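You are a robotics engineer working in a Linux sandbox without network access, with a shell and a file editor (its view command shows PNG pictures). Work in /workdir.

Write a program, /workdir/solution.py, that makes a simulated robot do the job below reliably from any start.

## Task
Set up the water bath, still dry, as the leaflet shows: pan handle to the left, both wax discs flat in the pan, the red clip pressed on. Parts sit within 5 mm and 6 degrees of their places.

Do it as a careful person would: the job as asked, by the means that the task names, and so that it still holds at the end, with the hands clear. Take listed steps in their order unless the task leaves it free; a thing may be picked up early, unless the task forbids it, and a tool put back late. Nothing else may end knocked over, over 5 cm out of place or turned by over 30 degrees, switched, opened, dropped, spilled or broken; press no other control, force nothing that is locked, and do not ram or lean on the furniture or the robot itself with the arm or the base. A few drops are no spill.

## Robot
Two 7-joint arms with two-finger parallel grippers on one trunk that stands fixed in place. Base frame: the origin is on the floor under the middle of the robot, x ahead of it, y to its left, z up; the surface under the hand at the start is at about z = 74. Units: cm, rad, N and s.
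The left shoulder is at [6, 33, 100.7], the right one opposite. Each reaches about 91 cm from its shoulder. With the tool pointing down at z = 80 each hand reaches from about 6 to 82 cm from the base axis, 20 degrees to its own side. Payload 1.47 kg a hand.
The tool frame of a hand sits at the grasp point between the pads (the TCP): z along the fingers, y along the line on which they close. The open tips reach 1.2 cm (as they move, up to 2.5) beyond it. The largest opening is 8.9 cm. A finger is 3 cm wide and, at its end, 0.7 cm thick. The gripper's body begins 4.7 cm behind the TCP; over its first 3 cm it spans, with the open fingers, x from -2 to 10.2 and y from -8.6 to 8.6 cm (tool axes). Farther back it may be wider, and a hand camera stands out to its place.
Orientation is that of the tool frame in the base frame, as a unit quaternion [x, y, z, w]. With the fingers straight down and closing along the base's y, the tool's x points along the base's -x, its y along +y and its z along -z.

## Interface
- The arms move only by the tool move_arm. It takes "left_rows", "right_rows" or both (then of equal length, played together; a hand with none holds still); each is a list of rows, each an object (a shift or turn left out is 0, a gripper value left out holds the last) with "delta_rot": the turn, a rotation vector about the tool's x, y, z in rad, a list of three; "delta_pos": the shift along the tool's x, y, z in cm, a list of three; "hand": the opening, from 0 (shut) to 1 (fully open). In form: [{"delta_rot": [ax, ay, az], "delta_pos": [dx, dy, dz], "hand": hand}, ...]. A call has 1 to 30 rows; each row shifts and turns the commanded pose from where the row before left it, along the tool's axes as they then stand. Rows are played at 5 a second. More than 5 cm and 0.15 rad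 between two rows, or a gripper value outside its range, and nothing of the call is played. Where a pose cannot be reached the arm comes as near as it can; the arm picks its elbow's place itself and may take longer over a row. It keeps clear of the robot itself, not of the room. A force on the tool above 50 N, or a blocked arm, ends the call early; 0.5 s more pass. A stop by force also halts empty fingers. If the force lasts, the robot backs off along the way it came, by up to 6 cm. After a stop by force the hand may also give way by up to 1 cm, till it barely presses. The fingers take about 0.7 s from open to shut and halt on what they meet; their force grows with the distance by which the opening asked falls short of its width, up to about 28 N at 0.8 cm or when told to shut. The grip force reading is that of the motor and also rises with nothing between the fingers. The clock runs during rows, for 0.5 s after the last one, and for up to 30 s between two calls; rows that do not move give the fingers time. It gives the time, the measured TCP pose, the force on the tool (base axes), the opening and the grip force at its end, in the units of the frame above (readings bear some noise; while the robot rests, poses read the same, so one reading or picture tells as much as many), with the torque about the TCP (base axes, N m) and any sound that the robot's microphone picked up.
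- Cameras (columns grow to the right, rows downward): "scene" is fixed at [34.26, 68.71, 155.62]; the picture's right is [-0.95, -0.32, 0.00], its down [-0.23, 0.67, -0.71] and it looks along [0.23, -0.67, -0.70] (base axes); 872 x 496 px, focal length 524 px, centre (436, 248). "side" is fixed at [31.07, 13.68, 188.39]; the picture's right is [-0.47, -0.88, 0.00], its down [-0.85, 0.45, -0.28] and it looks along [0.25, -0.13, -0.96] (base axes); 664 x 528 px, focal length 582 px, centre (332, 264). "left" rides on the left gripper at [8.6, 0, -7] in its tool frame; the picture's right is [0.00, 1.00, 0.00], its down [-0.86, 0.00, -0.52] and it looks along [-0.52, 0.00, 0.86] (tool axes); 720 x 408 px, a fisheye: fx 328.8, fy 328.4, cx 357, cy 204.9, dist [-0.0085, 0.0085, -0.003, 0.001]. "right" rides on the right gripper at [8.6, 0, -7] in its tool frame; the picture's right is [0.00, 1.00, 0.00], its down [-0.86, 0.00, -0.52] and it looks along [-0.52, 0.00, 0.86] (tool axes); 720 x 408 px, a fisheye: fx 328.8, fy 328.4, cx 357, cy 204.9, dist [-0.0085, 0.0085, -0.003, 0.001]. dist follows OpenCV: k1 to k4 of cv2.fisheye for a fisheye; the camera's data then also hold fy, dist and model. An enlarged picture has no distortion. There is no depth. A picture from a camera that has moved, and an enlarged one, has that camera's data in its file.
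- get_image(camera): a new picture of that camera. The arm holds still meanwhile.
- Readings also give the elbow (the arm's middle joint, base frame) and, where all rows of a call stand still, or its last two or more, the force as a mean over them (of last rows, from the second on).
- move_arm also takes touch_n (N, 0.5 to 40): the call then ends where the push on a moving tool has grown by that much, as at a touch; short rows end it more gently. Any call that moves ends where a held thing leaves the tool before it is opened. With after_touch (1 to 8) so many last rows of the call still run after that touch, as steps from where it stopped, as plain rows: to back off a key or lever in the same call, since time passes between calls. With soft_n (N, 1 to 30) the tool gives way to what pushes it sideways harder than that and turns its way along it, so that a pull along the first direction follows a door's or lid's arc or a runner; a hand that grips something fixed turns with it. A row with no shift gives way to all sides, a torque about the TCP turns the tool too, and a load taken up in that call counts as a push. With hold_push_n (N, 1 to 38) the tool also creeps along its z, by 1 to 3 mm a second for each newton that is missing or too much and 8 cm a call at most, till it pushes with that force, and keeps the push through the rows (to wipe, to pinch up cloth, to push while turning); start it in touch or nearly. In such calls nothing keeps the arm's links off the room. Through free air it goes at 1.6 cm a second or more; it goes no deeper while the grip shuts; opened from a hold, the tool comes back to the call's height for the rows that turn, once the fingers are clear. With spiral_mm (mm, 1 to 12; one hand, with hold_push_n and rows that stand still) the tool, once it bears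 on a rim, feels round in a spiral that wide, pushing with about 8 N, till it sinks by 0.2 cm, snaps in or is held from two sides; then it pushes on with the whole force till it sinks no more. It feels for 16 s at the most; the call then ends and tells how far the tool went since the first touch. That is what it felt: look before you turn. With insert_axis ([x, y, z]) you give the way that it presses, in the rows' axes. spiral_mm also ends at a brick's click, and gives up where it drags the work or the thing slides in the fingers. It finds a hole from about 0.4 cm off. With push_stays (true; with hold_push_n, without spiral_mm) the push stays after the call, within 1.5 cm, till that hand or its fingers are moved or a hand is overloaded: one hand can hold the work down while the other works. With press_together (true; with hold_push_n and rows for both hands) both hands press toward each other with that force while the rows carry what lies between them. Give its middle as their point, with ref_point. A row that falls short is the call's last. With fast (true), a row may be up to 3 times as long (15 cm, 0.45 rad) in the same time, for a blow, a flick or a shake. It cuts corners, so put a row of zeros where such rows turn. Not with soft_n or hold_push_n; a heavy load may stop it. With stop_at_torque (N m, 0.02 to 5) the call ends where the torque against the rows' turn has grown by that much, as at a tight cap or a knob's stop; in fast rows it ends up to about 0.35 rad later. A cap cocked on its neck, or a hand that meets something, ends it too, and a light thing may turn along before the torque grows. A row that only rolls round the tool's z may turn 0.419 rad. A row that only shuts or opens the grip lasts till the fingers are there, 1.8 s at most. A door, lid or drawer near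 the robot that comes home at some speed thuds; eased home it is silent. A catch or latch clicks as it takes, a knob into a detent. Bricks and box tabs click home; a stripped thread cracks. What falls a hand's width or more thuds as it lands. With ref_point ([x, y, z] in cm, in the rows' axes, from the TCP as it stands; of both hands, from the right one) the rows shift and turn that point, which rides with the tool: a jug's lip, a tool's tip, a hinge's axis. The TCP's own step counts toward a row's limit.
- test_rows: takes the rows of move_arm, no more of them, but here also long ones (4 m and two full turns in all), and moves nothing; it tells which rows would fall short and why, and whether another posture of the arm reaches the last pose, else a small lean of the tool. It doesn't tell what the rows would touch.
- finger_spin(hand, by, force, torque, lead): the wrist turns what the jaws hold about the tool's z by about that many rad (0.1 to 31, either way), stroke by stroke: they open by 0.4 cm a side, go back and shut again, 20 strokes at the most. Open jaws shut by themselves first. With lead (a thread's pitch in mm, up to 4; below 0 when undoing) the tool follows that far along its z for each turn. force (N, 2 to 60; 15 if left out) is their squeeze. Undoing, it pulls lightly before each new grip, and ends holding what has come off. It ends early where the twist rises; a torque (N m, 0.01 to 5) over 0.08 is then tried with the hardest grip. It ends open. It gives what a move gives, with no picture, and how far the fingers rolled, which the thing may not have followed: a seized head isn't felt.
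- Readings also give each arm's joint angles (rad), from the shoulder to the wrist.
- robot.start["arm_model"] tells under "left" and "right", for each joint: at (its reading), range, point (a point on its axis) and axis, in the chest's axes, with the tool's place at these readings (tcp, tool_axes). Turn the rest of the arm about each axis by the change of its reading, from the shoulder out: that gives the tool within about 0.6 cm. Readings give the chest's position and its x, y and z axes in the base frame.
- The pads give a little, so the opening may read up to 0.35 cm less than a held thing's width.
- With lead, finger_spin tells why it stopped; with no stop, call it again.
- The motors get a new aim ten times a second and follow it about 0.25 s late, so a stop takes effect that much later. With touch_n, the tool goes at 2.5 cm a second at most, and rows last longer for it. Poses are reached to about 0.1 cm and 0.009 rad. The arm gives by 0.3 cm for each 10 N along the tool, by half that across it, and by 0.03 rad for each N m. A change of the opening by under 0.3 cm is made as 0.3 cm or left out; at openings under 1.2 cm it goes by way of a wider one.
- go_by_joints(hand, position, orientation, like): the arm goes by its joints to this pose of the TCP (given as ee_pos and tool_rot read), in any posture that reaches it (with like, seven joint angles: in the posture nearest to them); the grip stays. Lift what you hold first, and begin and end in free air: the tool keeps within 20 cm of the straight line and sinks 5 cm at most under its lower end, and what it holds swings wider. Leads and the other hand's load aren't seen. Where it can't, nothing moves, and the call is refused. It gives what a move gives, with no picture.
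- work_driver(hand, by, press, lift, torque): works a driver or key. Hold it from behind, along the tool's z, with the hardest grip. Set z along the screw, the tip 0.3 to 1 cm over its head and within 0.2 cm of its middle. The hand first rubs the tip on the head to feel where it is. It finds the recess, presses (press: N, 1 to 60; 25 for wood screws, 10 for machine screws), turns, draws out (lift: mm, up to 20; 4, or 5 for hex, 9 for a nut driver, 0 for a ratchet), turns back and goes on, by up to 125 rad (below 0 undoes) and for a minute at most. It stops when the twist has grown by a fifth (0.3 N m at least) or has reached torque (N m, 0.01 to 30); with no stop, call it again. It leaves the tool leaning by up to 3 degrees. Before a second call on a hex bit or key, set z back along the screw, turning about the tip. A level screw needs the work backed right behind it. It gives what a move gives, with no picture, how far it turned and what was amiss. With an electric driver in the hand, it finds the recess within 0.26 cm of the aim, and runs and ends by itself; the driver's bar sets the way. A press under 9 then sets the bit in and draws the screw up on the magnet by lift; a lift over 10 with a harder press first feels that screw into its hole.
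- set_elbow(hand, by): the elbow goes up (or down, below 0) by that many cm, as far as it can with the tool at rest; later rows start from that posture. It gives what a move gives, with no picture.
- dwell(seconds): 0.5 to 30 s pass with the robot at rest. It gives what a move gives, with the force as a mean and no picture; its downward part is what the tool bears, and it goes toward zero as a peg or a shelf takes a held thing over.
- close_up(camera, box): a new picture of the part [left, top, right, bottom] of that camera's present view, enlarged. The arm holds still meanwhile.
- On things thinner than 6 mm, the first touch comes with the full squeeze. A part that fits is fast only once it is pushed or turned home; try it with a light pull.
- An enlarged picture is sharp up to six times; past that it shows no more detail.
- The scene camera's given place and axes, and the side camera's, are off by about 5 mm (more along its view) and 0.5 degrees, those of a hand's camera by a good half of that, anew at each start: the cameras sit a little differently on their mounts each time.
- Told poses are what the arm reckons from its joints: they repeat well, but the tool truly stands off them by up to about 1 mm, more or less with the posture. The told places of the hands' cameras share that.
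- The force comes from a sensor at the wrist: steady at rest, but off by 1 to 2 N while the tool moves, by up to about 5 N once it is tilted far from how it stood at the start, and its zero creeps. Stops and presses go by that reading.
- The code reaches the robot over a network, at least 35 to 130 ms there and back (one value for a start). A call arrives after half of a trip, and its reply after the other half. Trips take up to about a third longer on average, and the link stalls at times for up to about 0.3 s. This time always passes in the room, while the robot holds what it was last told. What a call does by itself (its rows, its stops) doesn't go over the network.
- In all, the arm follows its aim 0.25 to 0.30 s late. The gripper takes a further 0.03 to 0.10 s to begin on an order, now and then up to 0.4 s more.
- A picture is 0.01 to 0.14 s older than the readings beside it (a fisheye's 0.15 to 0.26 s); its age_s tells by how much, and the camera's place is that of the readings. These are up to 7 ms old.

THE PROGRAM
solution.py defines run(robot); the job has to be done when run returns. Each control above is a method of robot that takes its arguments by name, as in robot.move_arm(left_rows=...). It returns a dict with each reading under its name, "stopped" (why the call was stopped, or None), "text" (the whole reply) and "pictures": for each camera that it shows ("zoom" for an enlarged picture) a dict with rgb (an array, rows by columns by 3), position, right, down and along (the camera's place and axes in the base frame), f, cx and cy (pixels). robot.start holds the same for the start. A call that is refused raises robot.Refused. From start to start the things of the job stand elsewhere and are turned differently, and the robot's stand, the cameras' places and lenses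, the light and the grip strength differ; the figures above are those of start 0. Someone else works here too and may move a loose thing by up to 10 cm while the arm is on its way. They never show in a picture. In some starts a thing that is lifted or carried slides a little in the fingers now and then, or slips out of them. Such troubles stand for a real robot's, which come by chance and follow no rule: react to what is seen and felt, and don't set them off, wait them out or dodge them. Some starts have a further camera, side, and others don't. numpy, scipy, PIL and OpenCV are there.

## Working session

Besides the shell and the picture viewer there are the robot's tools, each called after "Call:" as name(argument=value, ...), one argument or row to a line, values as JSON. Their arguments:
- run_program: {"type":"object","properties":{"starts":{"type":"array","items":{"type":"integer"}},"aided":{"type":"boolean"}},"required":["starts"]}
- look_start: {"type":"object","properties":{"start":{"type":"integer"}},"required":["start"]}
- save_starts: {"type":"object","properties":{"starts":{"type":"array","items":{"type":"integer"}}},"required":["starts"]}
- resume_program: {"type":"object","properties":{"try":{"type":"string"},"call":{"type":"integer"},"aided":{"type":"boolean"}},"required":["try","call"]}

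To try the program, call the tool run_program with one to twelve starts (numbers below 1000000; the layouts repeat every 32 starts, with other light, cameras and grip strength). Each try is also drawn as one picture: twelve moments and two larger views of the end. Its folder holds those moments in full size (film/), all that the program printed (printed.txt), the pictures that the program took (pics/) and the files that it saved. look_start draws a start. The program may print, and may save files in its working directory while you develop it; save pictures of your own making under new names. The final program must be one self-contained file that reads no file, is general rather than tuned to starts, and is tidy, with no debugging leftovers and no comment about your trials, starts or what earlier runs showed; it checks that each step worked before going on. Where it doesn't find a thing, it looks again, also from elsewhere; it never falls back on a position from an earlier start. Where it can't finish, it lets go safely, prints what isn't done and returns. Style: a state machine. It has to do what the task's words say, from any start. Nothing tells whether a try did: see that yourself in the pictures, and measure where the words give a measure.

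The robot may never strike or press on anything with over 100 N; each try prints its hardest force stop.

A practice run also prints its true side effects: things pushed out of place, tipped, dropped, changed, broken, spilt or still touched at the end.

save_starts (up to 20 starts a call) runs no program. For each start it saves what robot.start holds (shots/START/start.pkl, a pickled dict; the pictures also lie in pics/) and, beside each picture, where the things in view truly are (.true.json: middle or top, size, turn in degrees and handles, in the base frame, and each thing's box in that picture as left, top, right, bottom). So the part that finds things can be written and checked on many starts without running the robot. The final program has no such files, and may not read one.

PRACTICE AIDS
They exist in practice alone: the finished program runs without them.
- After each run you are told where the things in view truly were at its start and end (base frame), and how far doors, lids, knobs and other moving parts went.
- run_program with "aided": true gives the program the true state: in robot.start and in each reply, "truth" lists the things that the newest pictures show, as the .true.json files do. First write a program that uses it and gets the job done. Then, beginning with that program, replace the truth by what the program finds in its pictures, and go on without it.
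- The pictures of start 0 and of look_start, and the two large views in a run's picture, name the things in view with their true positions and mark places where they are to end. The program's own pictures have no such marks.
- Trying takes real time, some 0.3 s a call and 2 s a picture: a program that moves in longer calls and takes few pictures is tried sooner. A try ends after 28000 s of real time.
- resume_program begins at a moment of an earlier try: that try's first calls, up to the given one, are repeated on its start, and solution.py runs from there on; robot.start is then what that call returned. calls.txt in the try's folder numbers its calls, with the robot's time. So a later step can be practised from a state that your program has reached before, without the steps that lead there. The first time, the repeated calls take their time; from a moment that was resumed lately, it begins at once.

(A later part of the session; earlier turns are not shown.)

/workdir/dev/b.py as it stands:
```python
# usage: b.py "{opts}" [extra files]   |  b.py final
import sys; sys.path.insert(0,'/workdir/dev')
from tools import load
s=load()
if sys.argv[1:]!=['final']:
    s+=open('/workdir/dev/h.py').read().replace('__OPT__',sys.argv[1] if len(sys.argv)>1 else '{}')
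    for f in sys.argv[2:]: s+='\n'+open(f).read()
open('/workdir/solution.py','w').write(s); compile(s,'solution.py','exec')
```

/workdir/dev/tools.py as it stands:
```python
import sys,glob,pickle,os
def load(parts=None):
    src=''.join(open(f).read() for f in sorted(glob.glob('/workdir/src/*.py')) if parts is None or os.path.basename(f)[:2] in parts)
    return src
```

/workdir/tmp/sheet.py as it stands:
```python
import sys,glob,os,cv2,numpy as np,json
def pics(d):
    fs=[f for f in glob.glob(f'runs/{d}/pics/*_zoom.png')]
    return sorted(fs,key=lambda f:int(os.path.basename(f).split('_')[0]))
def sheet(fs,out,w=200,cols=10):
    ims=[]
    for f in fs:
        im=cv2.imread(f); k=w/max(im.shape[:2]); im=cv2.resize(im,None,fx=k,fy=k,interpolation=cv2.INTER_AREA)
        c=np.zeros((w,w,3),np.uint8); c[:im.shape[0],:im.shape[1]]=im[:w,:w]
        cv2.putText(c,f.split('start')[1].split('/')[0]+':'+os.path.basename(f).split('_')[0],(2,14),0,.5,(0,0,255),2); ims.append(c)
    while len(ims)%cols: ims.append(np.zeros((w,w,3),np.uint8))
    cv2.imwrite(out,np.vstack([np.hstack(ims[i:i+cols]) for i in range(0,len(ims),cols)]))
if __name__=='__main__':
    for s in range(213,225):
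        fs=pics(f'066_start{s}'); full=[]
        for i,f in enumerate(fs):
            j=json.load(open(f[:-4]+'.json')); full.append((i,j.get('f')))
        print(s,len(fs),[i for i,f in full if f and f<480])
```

View /workdir/tmp/m1.png

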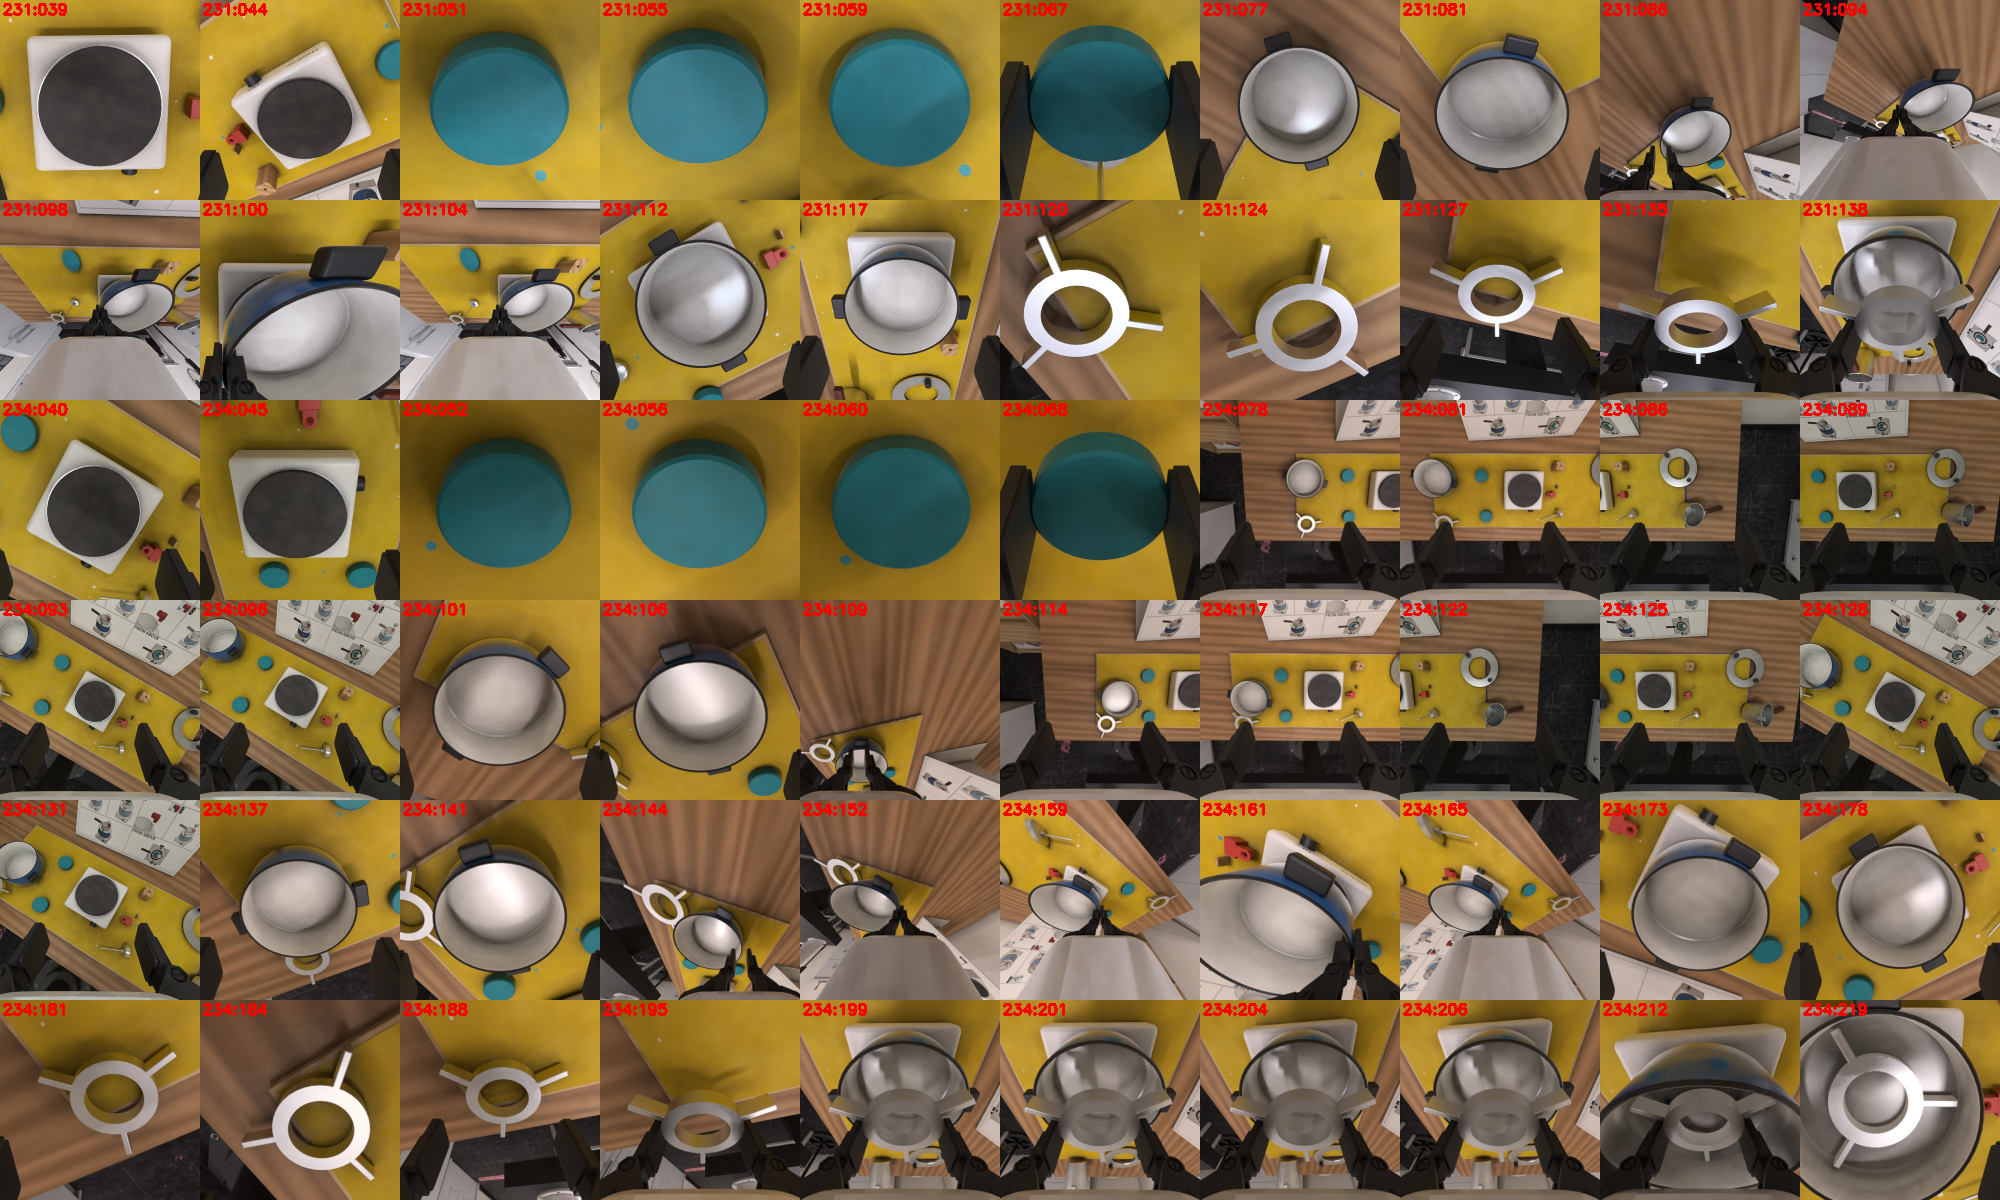

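Call:
run_program(
  starts=[235,236,237,238,239,240,241,242,243,244],
)

```text
start 235: the program ran to its end; ended at 1081 s after 587 calls; force stops 0; side effects: none; picture: runs/069_start235/film.png
truly, at the start (base frame, cm): enamel pot middle [71.1, 35.4, 78.3], turned -90.0 degrees; trivet middle [49.2, 24.1, 76.1], turned -84.0 degrees; steam collar middle [72.3, -28.4, 76.7], turned -176.0 degrees; melting pan middle [51.3, -32.7, 80.4], turned -49.0 degrees; wax disc middle [48.8, 8.3, 76.1], turned 102.0 degrees; wax disc middle [63.0, 17.5, 76.1], turned -90.0 degrees; dial thermometer middle [74.8, -2.0, 77.2], turned -142.0 degrees; thermometer clip middle [64.6, -9.1, 76.4], turned 179.0 degrees
truly, at the end (base frame, cm): enamel pot middle [63.2, 3.0, 84.1], turned -90.0 degrees; trivet middle [63.2, 1.6, 82.3], turned -90.0 degrees; steam collar middle [63.2, 3.1, 87.8], turned -90.0 degrees; melting pan middle [63.1, 7.9, 88.2], turned -91.0 degrees; wax disc middle [63.0, 2.9, 84.3], turned 129.0 degrees; wax disc middle [63.0, 3.1, 85.9], turned 89.0 degrees; dial thermometer middle [63.1, 0.3, 91.7], turned -27.0 degrees; thermometer clip middle [63.0, -0.6, 92.8], turned -92.0 degrees
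pick: the trivet is not where it was
The water bath is set up.

start 236: the program ran to its end; ended at 923 s after 501 calls; force stops 0; side effects: none; picture: runs/069_start236/film.png
truly, at the start (base frame, cm): enamel pot middle [65.3, 34.9, 78.3], turned -151.0 degrees; trivet middle [44.1, 30.1, 75.7], turned 139.0 degrees; steam collar middle [71.5, -37.5, 76.7], turned 7.0 degrees; melting pan middle [51.6, -30.8, 80.4], turned -58.0 degrees; wax disc middle [51.5, 9.5, 76.1], turned 92.0 degrees; wax disc middle [63.0, 12.5, 76.1], turned -90.0 degrees; dial thermometer middle [73.1, -17.4, 77.2], turned 102.0 degrees; thermometer clip middle [60.9, -16.1, 76.4], turned -127.0 degrees; wax warmer middle [62.4, -2.0, 78.2], turned -90.0 degrees; yellow work board middle [62.0, -2.0, 76.9], turned -90.0 degrees
truly, at the end (base frame, cm): enamel pot middle [63.1, -2.1, 84.1], turned 91.0 degrees; trivet middle [61.9, -1.4, 82.3], turned 150.0 degrees; steam collar middle [63.1, -2.1, 87.8], turned 90.0 degrees; melting pan middle [63.3, 2.8, 88.2], turned -92.0 degrees; wax disc middle [63.2, -2.1, 84.3], turned 122.0 degrees; wax disc middle [63.2, -2.1, 85.9], turned 13.0 degrees; dial thermometer middle [63.1, -5.0, 91.7], turned 136.0 degrees; thermometer clip middle [63.0, -5.8, 92.8], turned -93.0 degrees
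The water bath is set up.

start 237: the program ran to its end; ended at 892 s after 496 calls; force stops 0; side effects: none; picture: runs/069_start237/film.png
truly, at the start (base frame, cm): enamel pot middle [74.7, 33.2, 78.3], turned -158.0 degrees; trivet middle [54.5, 25.5, 76.1], turned -94.0 degrees; steam collar middle [73.5, -33.6, 76.7], turned 77.0 degrees; melting pan middle [56.3, -37.9, 80.4], turned 97.0 degrees; wax disc middle [58.5, 12.5, 76.1], turned -90.0 degrees; wax disc middle [78.8, 12.7, 76.1], turned 86.0 degrees; dial thermometer middle [70.5, -19.0, 77.2], turned 143.0 degrees; thermometer clip middle [64.2, -13.1, 76.4], turned -7.0 degrees; wax warmer middle [67.4, -2.0, 78.2], turned -90.0 degrees; yellow work board middle [67.0, -2.0, 76.9], turned -90.0 degrees
truly, at the end (base frame, cm): enamel pot middle [68.2, -1.9, 84.1], turned 90.0 degrees; trivet middle [66.9, -1.3, 82.3], turned 150.0 degrees; steam collar middle [68.1, -1.9, 87.8], turned 90.0 degrees; melting pan middle [68.2, 3.0, 88.2], turned -91.0 degrees; wax disc middle [68.1, -1.8, 84.3], turned -107.0 degrees; wax disc middle [68.2, -1.9, 85.9], turned -115.0 degrees; dial thermometer middle [68.2, -4.7, 91.7], turned -20.0 degrees; thermometer clip middle [68.1, -5.6, 92.8], turned -92.0 degrees
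The water bath is set up.

start 238: the program ran to its end; ended at 1577 s after 890 calls; force stops 0; side effects: none; picture: runs/069_start238/film.png
truly, at the start (base frame, cm): enamel pot middle [69.5, 31.5, 78.3], turned 0.0 degrees; trivet middle [45.9, 29.6, 76.1], turned 106.0 degrees; steam collar middle [69.3, -33.9, 76.7], turned -155.0 degrees; melting pan middle [52.5, -22.2, 80.4], turned -90.0 degrees; wax disc middle [45.2, 18.3, 75.8], turned 159.0 degrees; wax disc middle [63.0, 17.5, 76.1], turned -90.0 degrees; dial thermometer middle [53.1, -8.5, 77.2], turned 12.0 degrees; thermometer clip middle [61.4, -9.9, 76.4], turned -110.0 degrees; wax warmer middle [62.4, 3.0, 78.2], turned -90.0 degrees; yellow work board middle [62.0, 3.0, 76.9], turned -90.0 degrees
truly, at the end (base frame, cm): enamel pot middle [63.0, 2.7, 84.1], turned 90.0 degrees; trivet middle [63.0, 1.5, 82.3], turned -89.0 degrees; steam collar middle [62.9, 2.6, 87.8], turned -100.0 degrees; melting pan middle [63.5, 7.7, 88.2], turned -95.0 degrees; wax disc middle [63.1, 3.0, 85.9], turned 8.0 degrees; wax disc middle [63.0, 2.3, 84.3], turned 160.0 degrees; dial thermometer middle [62.9, 0.0, 91.7], turned -176.0 degrees; thermometer clip middle [62.8, -0.9, 92.8], turned -96.0 degrees
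Not done: the collar is not within its tolerance; the lower wax disc is not within its tolerance

start 239: the program ran to its end; ended at 952 s after 495 calls; force stops 0; side effects: none; picture: runs/069_start239/film.png
truly, at the start (base frame, cm): enamel pot middle [72.2, 26.6, 78.3], turned 162.0 degrees; trivet middle [52.4, 21.0, 76.1], turned -156.0 degrees; steam collar middle [69.0, -40.3, 76.7], turned -93.0 degrees; melting pan middle [53.5, -36.6, 80.4], turned 83.0 degrees; wax disc middle [61.7, 7.0, 76.1], turned 122.0 degrees; wax disc middle [70.6, 7.6, 76.1], turned -96.0 degrees; dial thermometer middle [49.4, -13.7, 77.2], turned 129.0 degrees; thermometer clip middle [75.9, -17.3, 76.4], turned 134.0 degrees; wax warmer middle [62.4, -7.0, 78.2], turned -90.0 degrees; yellow work board middle [62.0, -7.0, 76.9], turned -90.0 degrees
truly, at the end (base frame, cm): enamel pot middle [63.2, -7.0, 84.1], turned 90.0 degrees; trivet middle [63.1, -8.4, 82.3], turned -90.0 degrees; steam collar middle [63.1, -6.9, 87.8], turned -90.0 degrees; melting pan middle [63.2, -2.0, 88.2], turned -90.0 degrees; wax disc middle [63.1, -6.9, 84.3], turned 79.0 degrees; wax disc middle [63.0, -6.9, 85.9], turned -87.0 degrees; dial thermometer middle [63.1, -9.7, 91.7], turned 18.0 degrees; thermometer clip middle [63.1, -10.6, 92.8], turned -91.0 degrees
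The water bath is set up.

start 240: the program ran to its end; ended at 886 s after 472 calls; force stops 0; side effects: none; picture: runs/069_start240/film.png
truly, at the start (base frame, cm): enamel pot middle [76.4, 36.0, 78.3], turned 77.0 degrees; trivet middle [50.4, 33.1, 76.1], turned 28.0 degrees; steam collar middle [69.0, -25.5, 76.7], turned -90.0 degrees; melting pan middle [48.8, -28.0, 80.4], turned 35.0 degrees; wax disc middle [53.6, 19.8, 76.1], turned -179.0 degrees; wax disc middle [67.3, 19.0, 76.1], turned 176.0 degrees; dial thermometer middle [75.0, -9.0, 77.2], turned -162.0 degrees; thermometer clip middle [60.4, -9.6, 76.4], turned -74.0 degrees; wax warmer middle [62.4, 3.0, 78.2], turned -90.0 degrees
truly, at the end (base frame, cm): enamel pot middle [62.9, 3.1, 84.1], turned 90.0 degrees; trivet middle [64.1, 3.8, 82.3], turned 31.0 degrees; steam collar middle [62.9, 3.0, 87.8], turned 90.0 degrees; melting pan middle [63.1, 7.9, 88.2], turned -91.0 degrees; wax disc middle [63.1, 3.0, 84.3], turned 135.0 degrees; wax disc middle [63.1, 3.0, 85.9], turned 31.0 degrees; dial thermometer middle [63.1, 0.1, 91.7], turned -53.0 degrees; thermometer clip middle [63.0, -0.7, 92.8], turned -91.0 degrees
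The water bath is set up.

start 241: the program ran to its end; ended at 968 s after 499 calls; force stops 0; side effects: none; picture: runs/069_start241/film.png
truly, at the start (base frame, cm): enamel pot middle [70.6, 41.9, 78.3], turned 176.0 degrees; trivet middle [52.3, 42.4, 76.1], turned -69.0 degrees; steam collar middle [71.7, -23.1, 76.7], turned -178.0 degrees; melting pan middle [51.4, -36.3, 77.7], turned 55.0 degrees; wax disc middle [47.7, 19.7, 76.1], turned 22.0 degrees; wax disc middle [65.8, 23.0, 76.1], turned 172.0 degrees; dial thermometer middle [54.2, -6.8, 77.2], turned 123.0 degrees; thermometer clip middle [67.3, -3.6, 76.4], turned -93.0 degrees; wax warmer middle [62.4, 8.0, 78.2], turned -90.0 degrees
truly, at the end (base frame, cm): enamel pot middle [63.0, 8.0, 84.1], turned -90.0 degrees; trivet middle [62.8, 6.7, 82.3], turned -90.0 degrees; steam collar middle [62.9, 8.0, 87.8], turned -90.0 degrees; melting pan middle [63.0, 12.8, 88.2], turned -91.0 degrees; wax disc middle [62.9, 8.0, 84.3], turned -8.0 degrees; wax disc middle [62.8, 7.9, 85.9], turned -133.0 degrees; dial thermometer middle [62.9, 5.2, 91.7], turned -156.0 degrees; thermometer clip middle [62.8, 4.3, 92.8], turned -91.0 degrees
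The water bath is set up.

start 242: the program ran to its end; ended at 900 s after 494 calls; force stops 0; side effects: none; picture: runs/069_start242/film.png
truly, at the start (base frame, cm): enamel pot middle [74.8, 29.1, 78.3], turned -157.0 degrees; trivet middle [47.2, 31.6, 76.0], turned -171.0 degrees; steam collar middle [69.0, -37.4, 76.7], turned 108.0 degrees; melting pan middle [52.5, -32.2, 80.4], turned -90.0 degrees; wax disc middle [53.2, 11.1, 76.1], turned -45.0 degrees; wax disc middle [72.9, 7.6, 76.1], turned 57.0 degrees; dial thermometer middle [74.6, -2.2, 77.2], turned 27.0 degrees; thermometer clip middle [54.6, -18.5, 76.4], turned 68.0 degrees; wax warmer middle [62.4, -7.0, 78.2], turned -90.0 degrees; yellow work board middle [62.0, -7.0, 76.9], turned -90.0 degrees
truly, at the end (base frame, cm): enamel pot middle [63.2, -7.1, 84.1], turned 90.0 degrees; trivet middle [64.3, -6.3, 82.3], turned 30.0 degrees; steam collar middle [63.2, -7.0, 87.8], turned 90.0 degrees; melting pan middle [63.0, -2.1, 88.2], turned -90.0 degrees; wax disc middle [63.0, -6.9, 84.3], turned -89.0 degrees; wax disc middle [62.9, -7.0, 85.9], turned 34.0 degrees; dial thermometer middle [63.1, -9.8, 91.7], turned -11.0 degrees; thermometer clip middle [63.0, -10.7, 92.8], turned -90.0 degrees
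The water bath is set up.

start 243: the program ran to its end; ended at 876 s after 494 calls; force stops 0; side effects: none; picture: runs/069_start243/film.png
truly, at the start (base frame, cm): enamel pot middle [72.1, 27.2, 78.3], turned 176.0 degrees; trivet middle [55.9, 34.1, 76.1], turned -174.0 degrees; steam collar middle [75.0, -27.2, 76.7], turned 85.0 degrees; melting pan middle [59.0, -23.3, 80.4], turned -83.0 degrees; wax disc middle [54.3, 10.7, 76.1], turned -157.0 degrees; wax disc middle [68.0, 12.5, 76.1], turned -90.0 degrees; dial thermometer middle [75.4, 10.8, 77.2], turned 71.0 degrees; thermometer clip middle [74.4, -13.7, 76.4], turned 156.0 degrees; wax warmer middle [67.4, -2.0, 78.2], turned -90.0 degrees; yellow work board middle [67.0, -2.0, 76.9], turned -90.0 degrees
truly, at the end (base frame, cm): enamel pot middle [68.2, -2.0, 84.1], turned 90.0 degrees; trivet middle [68.1, -3.3, 82.3], turned -90.0 degrees; steam collar middle [68.1, -1.9, 87.8], turned 90.0 degrees; melting pan middle [68.0, 2.9, 88.2], turned -90.0 degrees; wax disc middle [68.1, -2.0, 85.9], turned 98.0 degrees; wax disc middle [68.1, -1.9, 84.3], turned -166.0 degrees; dial thermometer middle [68.0, -4.8, 91.7], turned -10.0 degrees; thermometer clip middle [68.0, -5.6, 92.8], turned -91.0 degrees
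The water bath is set up.

start 244: the program ran to its end; ended at 873 s after 470 calls; force stops 0; side effects: none; picture: runs/069_start244/film.png
truly, at the start (base frame, cm): enamel pot middle [69.4, 48.3, 78.3], turned -139.0 degrees; trivet middle [48.6, 41.6, 76.1], turned -29.0 degrees; steam collar middle [69.0, -15.5, 76.7], turned -90.0 degrees; melting pan middle [49.5, -15.5, 80.4], turned 52.0 degrees; wax disc middle [53.5, 27.5, 76.1], turned -90.0 degrees; wax disc middle [72.9, 25.6, 76.1], turned 1.0 degrees; dial thermometer middle [74.5, 8.7, 77.2], turned 52.0 degrees; thermometer clip middle [61.3, -1.0, 76.4], turned 100.0 degrees; wax warmer middle [62.4, 13.0, 78.2], turned -90.0 degrees; yellow work board middle [62.0, 13.0, 76.9], turned -90.0 degrees
truly, at the end (base frame, cm): enamel pot middle [63.0, 13.2, 84.1], turned -91.0 degrees; trivet middle [64.2, 13.8, 82.3], turned 30.0 degrees; steam collar middle [63.1, 13.1, 87.8], turned -90.0 degrees; melting pan middle [63.0, 17.8, 88.2], turned -89.0 degrees; wax disc middle [63.1, 13.0, 84.3], turned 105.0 degrees; wax disc middle [63.0, 12.9, 85.9], turned 138.0 degrees; dial thermometer middle [63.1, 10.2, 91.7], turned -5.0 degrees; thermometer clip middle [63.1, 9.3, 92.8], turned -90.0 degrees
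The water bath is set up.
```

```bash
cd /workdir && python3 - <<'E'
import sys; sys.path.insert(0,'tmp')
from sheet import *
a=pics('069_start238'); print(len(a))
sheet(a[38:118],'tmp/m1.png',w=180,cols=10)
E
```

```text
206
```

View /workdir/tmp/m1.png

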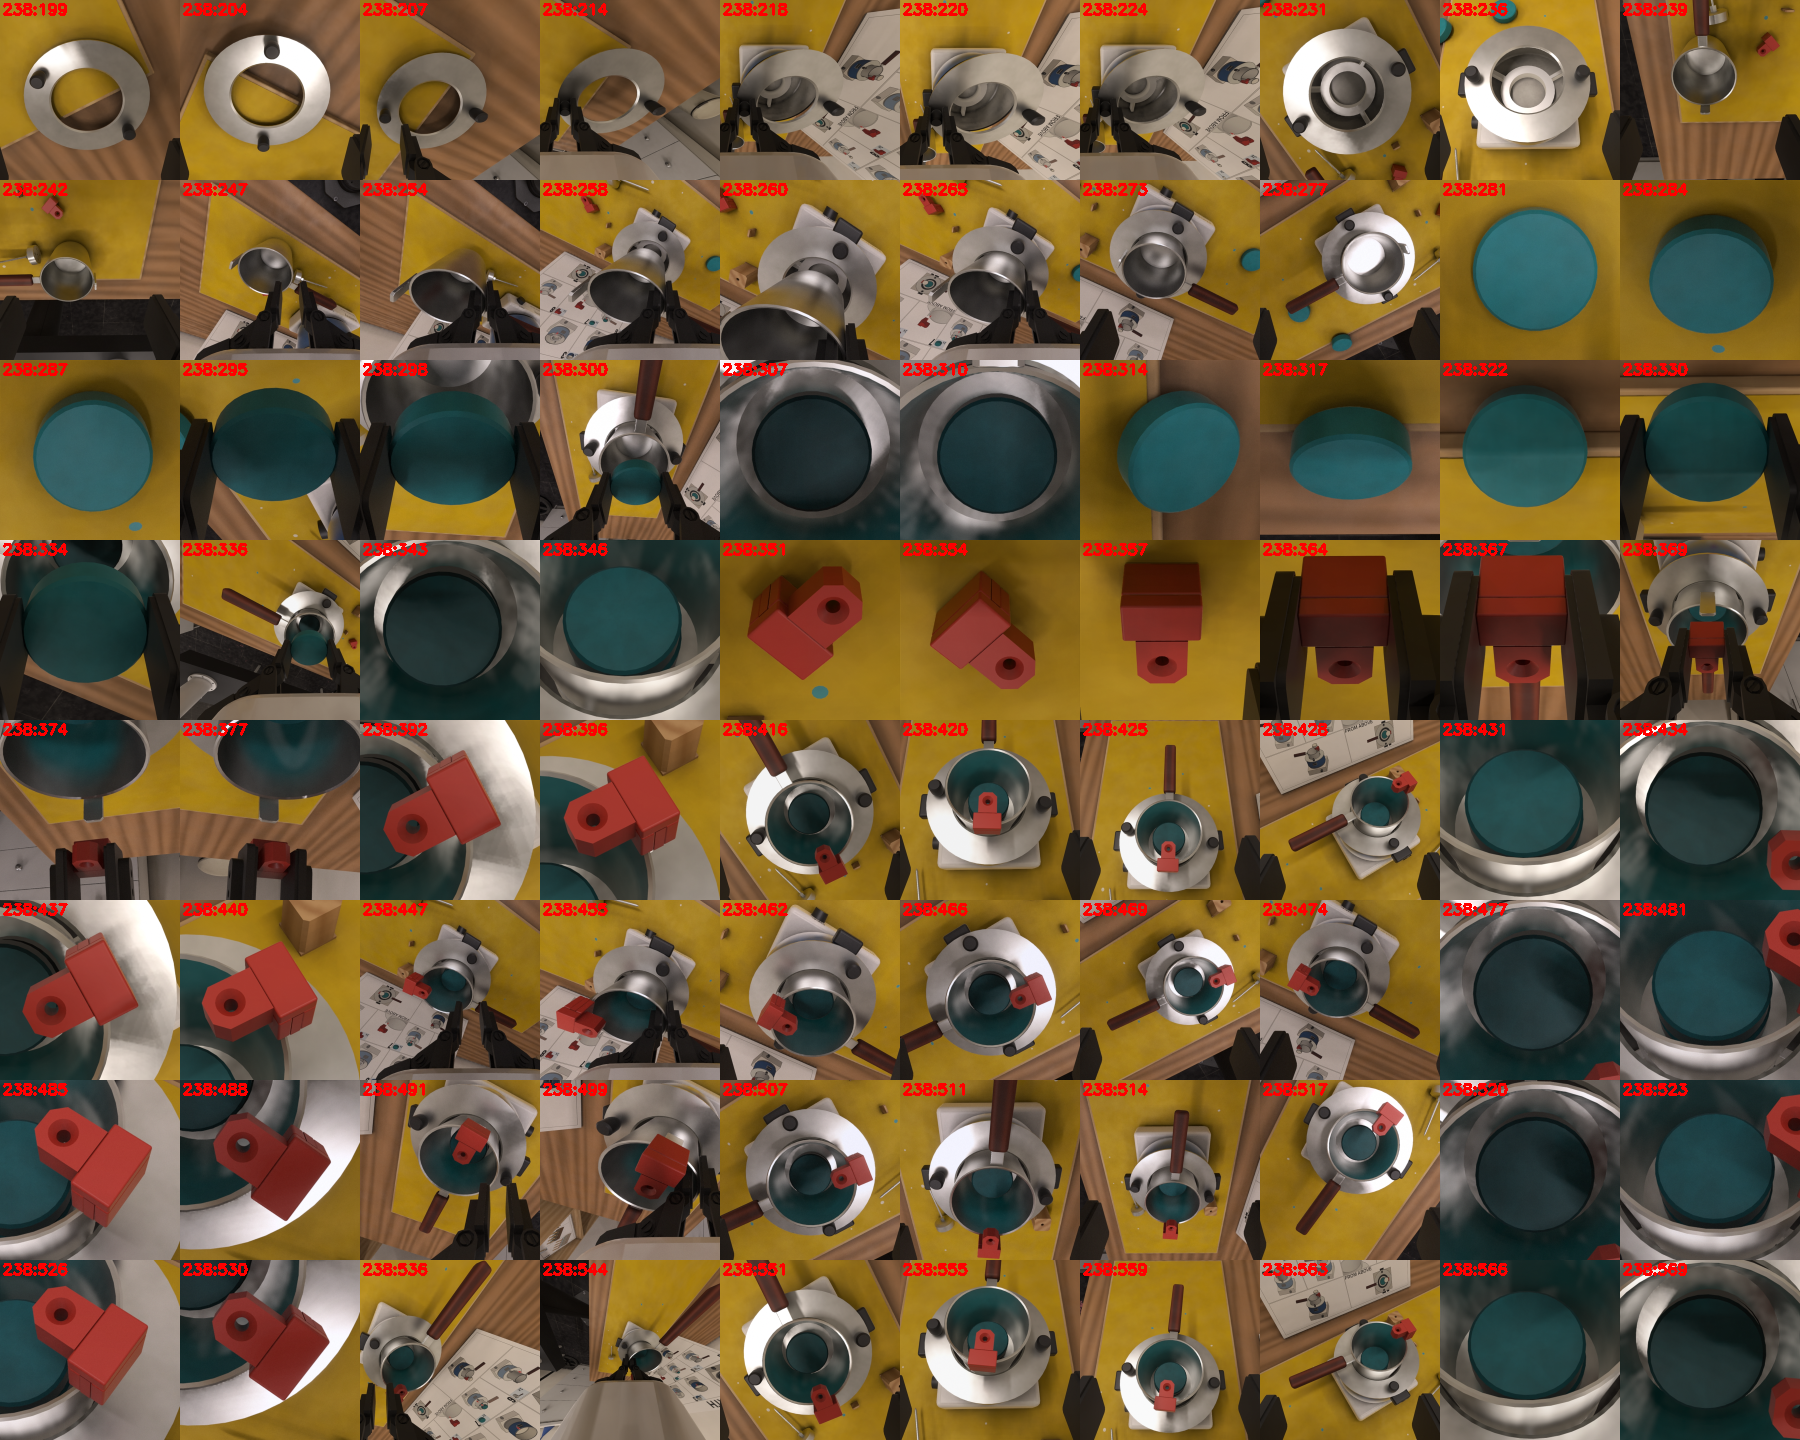

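```bash
cd /workdir && cp -r src tmp/src_bak12 && python3 dev/b.py "{}" && sed -n '120,200p' dev/h.py
```

```text
        staged(s)
    if 'setup' in globals(): setup(JOB)
    try: (experiment(JOB) if 'experiment' in globals() else JOB.run(state))
    except Exception: D(traceback.format_exc()); print(traceback.format_exc()[-600:])
    D(f'end #{ROBOT.n} t{ROBOT.clock:.0f} w{_t.time()-T0:.0f}')
```

Call:
run_program(
  starts=[238],
  aided=true,
)

```text
start 238: the program ran to its end; ended at 1021 s after 563 calls; force stops 0; side effects: none; picture: runs/070_start238/film.png
truly, at the start (base frame, cm): enamel pot middle [69.5, 31.5, 78.3], turned 0.0 degrees; trivet middle [45.9, 29.6, 76.1], turned 106.0 degrees; steam collar middle [69.3, -33.9, 76.7], turned -155.0 degrees; melting pan middle [52.5, -22.2, 80.4], turned -90.0 degrees; wax disc middle [45.2, 18.3, 75.8], turned 159.0 degrees; wax disc middle [63.0, 17.5, 76.1], turned -90.0 degrees; dial thermometer middle [53.1, -8.5, 77.2], turned 12.0 degrees; thermometer clip middle [61.4, -9.9, 76.4], turned -110.0 degrees; wax warmer middle [62.4, 3.0, 78.2], turned -90.0 degrees; yellow work board middle [62.0, 3.0, 76.9], turned -90.0 degrees
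truly, at the end (base frame, cm): enamel pot middle [63.0, 2.9, 84.1], turned 90.0 degrees; trivet middle [63.0, 1.5, 82.3], turned -90.0 degrees; steam collar middle [63.0, 3.1, 87.8], turned -90.0 degrees; melting pan middle [63.2, 7.8, 88.2], turned -91.0 degrees; wax disc middle [63.1, 2.9, 85.9], turned 13.0 degrees; wax disc middle [63.2, 2.8, 84.3], turned -63.0 degrees; dial thermometer middle [63.1, 0.1, 91.7], turned -142.0 degrees; thermometer clip middle [63.0, -0.8, 92.8], turned -91.0 degrees
pick: the fingers missed the lower wax disc
The water bath is set up.
```

```bash
cd /workdir && python3 - <<'E'
import sys; sys.path.insert(0,'tmp')
from sheet import *
a=pics('069_start238'); c=[l.split() for l in open('runs/069_start238/calls.txt')]
cu=[x for x in c if x[-1]=='close_up']
N={os.path.basename(f).split('_')[0]:x[0] for f,x in zip(a,cu)}
print([(k,v) for k,v in N.items() if int(k)>390])
keep=['425','447','455','469','491','499','514','536','544','559']
sheet([f for f in a if os.path.basename(f).split('_')[0] in keep],'tmp/m1.png',w=380,cols=5)
E
```

```text
[('392', '350'), ('396', '353'), ('416', '373'), ('420', '377'), ('425', '381'), ('428', '384'), ('431', '387'), ('434', '390'), ('437', '393'), ('440', '396'), ('447', '402'), ('455', '410'), ('462', '417'), ('466', '421'), ('469', '424'), ('474', '428'), ('477', '431'), ('481', '435'), ('485', '439'), ('488', '442'), ('491', '445'), ('499', '453'), ('507', '460'), ('511', '464'), ('514', '467'), ('517', '470'), ('520', '473'), ('523', '476'), ('526', '479'), ('530', '482'), ('536', '488'), ('544', '496'), ('551', '503'), ('555', '507'), ('559', '511'), ('563', '514'), ('566', '517'), ('569', '520'), ('572', '523'), ('576', '527'), ('581', '532'), ('590', '540'), ('597', '547'), ('601', '551'),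 ('604', '554'), ('608', '558'), ('611', '561'), ('614', '564'), ('617', '567'), ('620', '570'), ('625', '574'), ('633', '582'), ('640', '589'), ('643', '592'), ('646', '595'), ('649', '598'), ('652', '601'), ('655', '604'), ('658', '607'), ('662', '610'), ('665', '613'), ('673', '621'), ('680', '628'), ('684', '632'), ('687', '635'), ('691', '639'), ('694', '642'), ('698', '645'), ('701', '648'), ('704', '651'), ('707', '654'), ('715', '662'), ('722', '669'), ('725', '672'), ('728', '675'), ('731', '678'), ('734', '681'), ('738', '684'), ('741', '687'), ('744', '690'), ('747', '693'), ('755', '701'), ('762', '708'), ('766', '712'), ('769', '715'), ('773', '719'), ('777', '722'), ('780', '725'), ('783', '728'), ('786', '731'), ('796', '741'), ('799', '744'), ('809', '754'), ('812', '757'), ('819', '763'), ('822', '766'), ('826', '770'), ('833', '777'), ('836', '780'), ('838', '782'), ('841', '785'), ('843', '787'), ('847', '791'), ('850', '794'), ('855', '799'), ('859', '802'), ('870', '813'), ('873', '816'), ('877', '820'), ('881', '824'), ('885', '828'), ('889', '832'), ('892', '835'), ('895', '838'), ('900', '842'), ('904', '846'), ('910', '852'), ('918', '860'), ('925', '867'), ('928', '870'), ('931', '873'), ('934', '876'), ('937', '879'), ('940', '882'), ('943', '885'), ('946', '888')]
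```

View /workdir/tmp/m1.png

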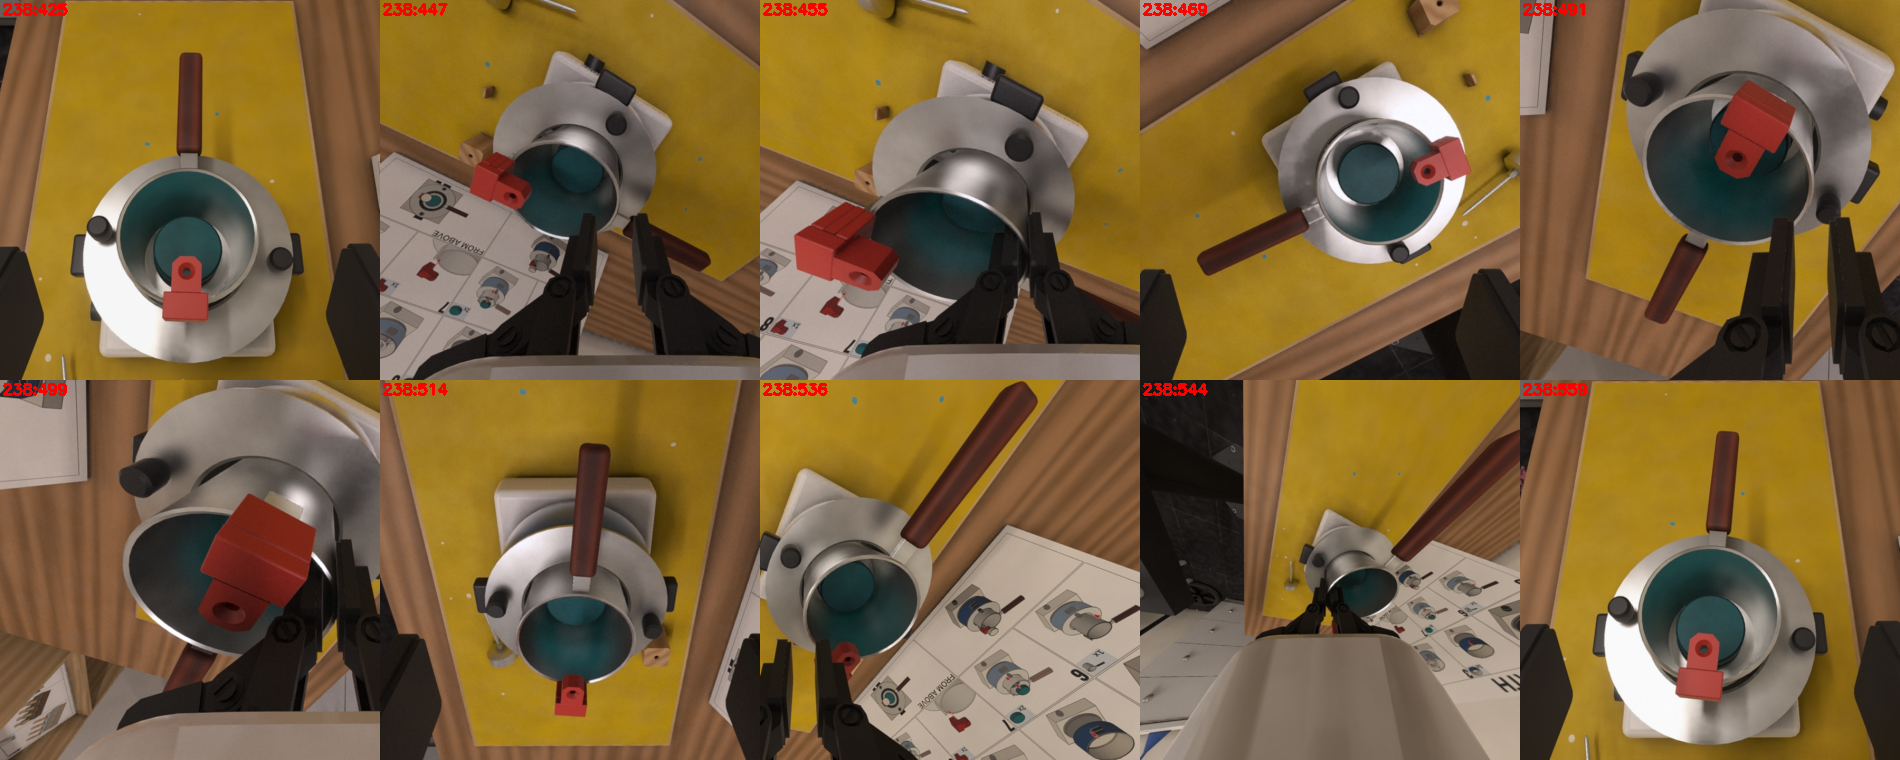

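```bash
cd /workdir && sed -n '333,374p' runs/069_start238/calls.txt | tr '\n' ';'; cat > solution.py <<'E'
def run(robot):
    s=robot.start
    print({k:s[k] for k in s if k in('clock','stopped','heard','right_ee_pos','right_tool_rot','right_contact_force','left_ee_pos')})
E
```

```text
333 648.2 s move_arm;334 649.3 s dwell;335 649.4 s close_up;336 653.7 s move_arm;337 654.9 s move_arm;338 658.9 s move_arm;339 659.6 s move_arm;340 660.5 s move_arm;341 662.4 s move_arm;342 663.2 s move_arm;343 664.0 s move_arm;344 668.1 s move_arm;345 668.9 s move_arm;346 669.9 s move_arm;347 671.5 s move_arm;348 675.3 s move_arm;349 676.4 s dwell;350 676.4 s close_up;351 678.3 s move_arm;352 679.4 s dwell;353 679.4 s close_up;354 685.3 s move_arm;355 686.9 s move_arm;356 688.8 s move_arm;357 689.6 s move_arm;358 690.4 s move_arm;359 691.2 s move_arm;360 692.0 s move_arm;361 692.8 s move_arm;362 693.6 s move_arm;363 694.4 s move_arm;364 695.2 s move_arm;365 696.0 s move_arm;366 697.8 s move_arm;367 698.8 s move_arm;368 699.9 s dwell;369 700.9 s move_arm;370 702.3 s move_arm;371 704.7 s move_arm;372 705.7 s dwell;373 705.8 s close_up;374 708.6 s move_arm;
```

Call:
resume_program(
  try="069_start238",
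  call=353,
)

```text
start 238: the program ran to its end; ended at 679 s after 0 calls; force stops 0; side effects: none; picture: runs/071_start238/film.png
truly, at the start (base frame, cm): enamel pot middle [69.5, 31.5, 78.3], turned 0.0 degrees; trivet middle [45.9, 29.6, 76.1], turned 106.0 degrees; steam collar middle [69.3, -33.9, 76.7], turned -155.0 degrees; melting pan middle [52.5, -22.2, 80.4], turned -90.0 degrees; wax disc middle [45.2, 18.3, 75.8], turned 159.0 degrees; wax disc middle [63.0, 17.5, 76.1], turned -90.0 degrees; dial thermometer middle [53.1, -8.5, 77.2], turned 12.0 degrees; thermometer clip middle [61.4, -9.9, 76.4], turned -110.0 degrees; wax warmer middle [62.4, 3.0, 78.2], turned -90.0 degrees; yellow work board middle [62.0, 3.0, 76.9], turned -90.0 degrees
truly, at the end (base frame, cm): enamel pot middle [63.0, 2.8, 84.1], turned 90.0 degrees; trivet middle [63.0, 1.6, 82.3], turned -90.0 degrees; steam collar middle [63.0, 3.1, 87.8], turned -90.0 degrees; melting pan middle [63.1, 7.7, 88.2], turned -91.0 degrees; wax disc middle [63.0, 3.0, 85.9], turned 12.0 degrees; wax disc middle [63.0, 2.9, 84.3], turned 164.0 degrees; dial thermometer middle [52.7, -8.6, 77.2], turned 12.0 degrees; thermometer clip middle [63.0, -0.8, 92.9], turned -92.0 degrees; wax warmer middle [62.4, 3.0, 78.2], turned -90.0 degrees; yellow work board middle [62.0, 3.0, 76.9], turned -90.0 degrees; water bath leaflet middle [93.3, -4.7, 87.3], turned -93.0 degrees
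{'stopped': None, 'clock': 679.4, 'left_ee_pos': [55.92, 49.93, 111.05], 'right_ee_pos': [57.44, 2.49, 98.47], 'right_tool_rot': [0.86, -0.231, 0.439, 0.117], 'right_contact_force': [-0.2, 0.7, 0.8]}
```

Call:
resume_program(
  try="069_start238",
  call=365,
)

```text
start 238: the program ran to its end; ended at 696 s after 0 calls; force stops 0; side effects: thermo clip is still touched; picture: runs/072_start238/film.png
truly, at the start (base frame, cm): enamel pot middle [69.5, 31.5, 78.3], turned 0.0 degrees; trivet middle [45.9, 29.6, 76.1], turned 106.0 degrees; steam collar middle [69.3, -33.9, 76.7], turned -155.0 degrees; melting pan middle [52.5, -22.2, 80.4], turned -90.0 degrees; wax disc middle [45.2, 18.3, 75.8], turned 159.0 degrees; wax disc middle [63.0, 17.5, 76.1], turned -90.0 degrees; dial thermometer middle [53.1, -8.5, 77.2], turned 12.0 degrees; thermometer clip middle [61.4, -9.9, 76.4], turned -110.0 degrees; wax warmer middle [62.4, 3.0, 78.2], turned -90.0 degrees; yellow work board middle [62.0, 3.0, 76.9], turned -90.0 degrees
truly, at the end (base frame, cm): enamel pot middle [63.0, 2.8, 84.1], turned 90.0 degrees; steam collar middle [63.1, 2.9, 87.8], turned -100.0 degrees; melting pan middle [63.1, 7.8, 88.2], turned -91.0 degrees; wax disc middle [63.1, 3.1, 85.9], turned 13.0 degrees; dial thermometer middle [52.7, -8.6, 77.2], turned 12.0 degrees; thermometer clip middle [63.0, -0.8, 92.8], turned -92.0 degrees; wax warmer middle [62.4, 3.0, 78.2], turned -90.0 degrees; yellow work board middle [62.0, 3.0, 76.9], turned -90.0 degrees; water bath leaflet middle [93.3, -4.7, 87.3], turned -93.0 degrees
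{'stopped': None, 'clock': 696.0, 'left_ee_pos': [55.86, 49.93, 111.07], 'right_ee_pos': [63.13, -1.85, 96.37], 'right_tool_rot': [0.711, 0.703, 0.004, 0.003], 'right_contact_force': [-1.3, -2.9, 25.0], 'heard': 'snap'}
```

Call:
resume_program(
  try="069_start238",
  call=372,
)

```text
start 238: the program ran to its end; ended at 706 s after 0 calls; force stops 0; side effects: none; picture: runs/073_start238/film.png
truly, at the start (base frame, cm): enamel pot middle [69.5, 31.5, 78.3], turned 0.0 degrees; trivet middle [45.9, 29.6, 76.1], turned 106.0 degrees; steam collar middle [69.3, -33.9, 76.7], turned -155.0 degrees; melting pan middle [52.5, -22.2, 80.4], turned -90.0 degrees; wax disc middle [45.2, 18.3, 75.8], turned 159.0 degrees; wax disc middle [63.0, 17.5, 76.1], turned -90.0 degrees; dial thermometer middle [53.1, -8.5, 77.2], turned 12.0 degrees; thermometer clip middle [61.4, -9.9, 76.4], turned -110.0 degrees; wax warmer middle [62.4, 3.0, 78.2], turned -90.0 degrees; yellow work board middle [62.0, 3.0, 76.9], turned -90.0 degrees
truly, at the end (base frame, cm): enamel pot middle [63.0, 2.8, 84.1], turned 90.0 degrees; steam collar middle [63.1, 2.9, 87.8], turned -100.0 degrees; melting pan middle [63.2, 7.8, 88.2], turned -91.0 degrees; wax disc middle [63.1, 3.0, 85.9], turned 12.0 degrees; dial thermometer middle [52.7, -8.6, 77.2], turned 12.0 degrees; thermometer clip middle [63.0, -0.8, 92.8], turned -92.0 degrees; wax warmer middle [62.4, 3.0, 78.2], turned -90.0 degrees; yellow work board middle [62.0, 3.0, 76.9], turned -90.0 degrees; water bath leaflet middle [93.3, -4.7, 87.3], turned -93.0 degrees
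{'stopped': None, 'clock': 705.7, 'left_ee_pos': [55.91, 49.94, 111.04], 'right_ee_pos': [62.79, 2.75, 102.69], 'right_tool_rot': [0.855, 0.495, 0.136, -0.078], 'right_contact_force': [0.1, -0.3, 0.6]}
```

Call:
resume_program(
  try="069_start238",
  call=364,
)

```text
start 238: the program ran to its end; ended at 695 s after 0 calls; force stops 0; side effects: thermo clip is still touched; picture: runs/074_start238/film.png
truly, at the start (base frame, cm): enamel pot middle [69.5, 31.5, 78.3], turned 0.0 degrees; trivet middle [45.9, 29.6, 76.1], turned 106.0 degrees; steam collar middle [69.3, -33.9, 76.7], turned -155.0 degrees; melting pan middle [52.5, -22.2, 80.4], turned -90.0 degrees; wax disc middle [45.2, 18.3, 75.8], turned 159.0 degrees; wax disc middle [63.0, 17.5, 76.1], turned -90.0 degrees; dial thermometer middle [53.1, -8.5, 77.2], turned 12.0 degrees; thermometer clip middle [61.4, -9.9, 76.4], turned -110.0 degrees; wax warmer middle [62.4, 3.0, 78.2], turned -90.0 degrees; yellow work board middle [62.0, 3.0, 76.9], turned -90.0 degrees
truly, at the end (base frame, cm): enamel pot middle [63.0, 2.8, 84.1], turned 90.0 degrees; steam collar middle [63.1, 2.9, 87.8], turned -100.0 degrees; melting pan middle [63.2, 7.8, 88.2], turned -91.0 degrees; wax disc middle [63.1, 3.0, 85.9], turned 13.0 degrees; dial thermometer middle [52.7, -8.6, 77.2], turned 12.0 degrees; thermometer clip middle [63.1, -0.8, 92.9], turned -92.0 degrees; wax warmer middle [62.4, 3.0, 78.2], turned -90.0 degrees; yellow work board middle [62.0, 3.0, 76.9], turned -90.0 degrees; water bath leaflet middle [93.3, -4.7, 87.3], turned -93.0 degrees
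{'stopped': None, 'clock': 695.2, 'left_ee_pos': [55.87, 49.93, 111.07], 'right_ee_pos': [63.18, -1.84, 96.45], 'right_tool_rot': [0.712, 0.702, 0.001, 0.003], 'right_contact_force': [-1.7, -2.8, 22.4]}
```

```bash
cd /workdir && sed -n 1,121p src/20_shapes.py | grep -n -E "COLLAR|PAN|TRIVET|POT|TAB_X|SLOT" -A2 | head -70
```

```text
7:PLATE_TOP, BOARD_THICKNESS, COLLAR_PLAY = 5.75, 1.3, 0.35
8:PAN_FLARE, TAB_X, TAB_TOP = 0.087, 4.635, 10.2
9:SLOT_X, EYE_X, CLIP_TOP = 0.962, -0.83, 2.2
10-STEM_LENGTH = 7.6
11-
--
21:ON_PEG = [pose((14.5 - SLOT_X, 1.5, 0.65))]
22-IN_BLOCK = [pose((13.6, 9.4, STEM_LENGTH + z)) for z in (0.3, 0.9, 1.5)]
23-
--
37:POT = Shape([Tube(6.9, 7.16, 5.7, 5.92, rims="ot it", sides=False),
38-             Tube(6.9, 7.05, 0.5, 5.7, rims=""),
39-             Tube(0, 6.9, 0, 0.25, rims="", sides=False)]
--
42:TRIVET = Shape([Tube(2.575, 3.79, 0, 1.62)]
43-               + [box((3.5, 6.5), both(0.27), (0, 1.6), yaw=k * 120 * DEG) for k in range(3)], 0.3)
44:COLLAR = Shape([Tube(4.58, 7.6, 0.8, 1.04, rims="ot it", sides=False),
45-                Tube(6.2, 6.7, 0, 0.8, rims="", sides=False)]
46-               + [Tube(0, 0.78, 1.04, 2.72, at=(0, s * 6.4), rims="ot") for s in both(1)], 0.4,
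--
48:PAN = Shape([Tube(4.23, 4.48, 8.2, 8.41, rims="ot it", sides=False),
49-             Tube(0, 3.7, 0, 0.22, rims="", sides=False)]
50:            + [Tube(3.6 + PAN_FLARE * z, 3.73 + PAN_FLARE * z, z, z + 2, rims="", sides=False)
51-               for z in (0.3, 2.3, 4.3, 6.2)]
52-            + [Hull(np.vstack([box_corners((4.487, 4.783), both(0.68), (7.1, TAB_TOP - 0.18)),
```

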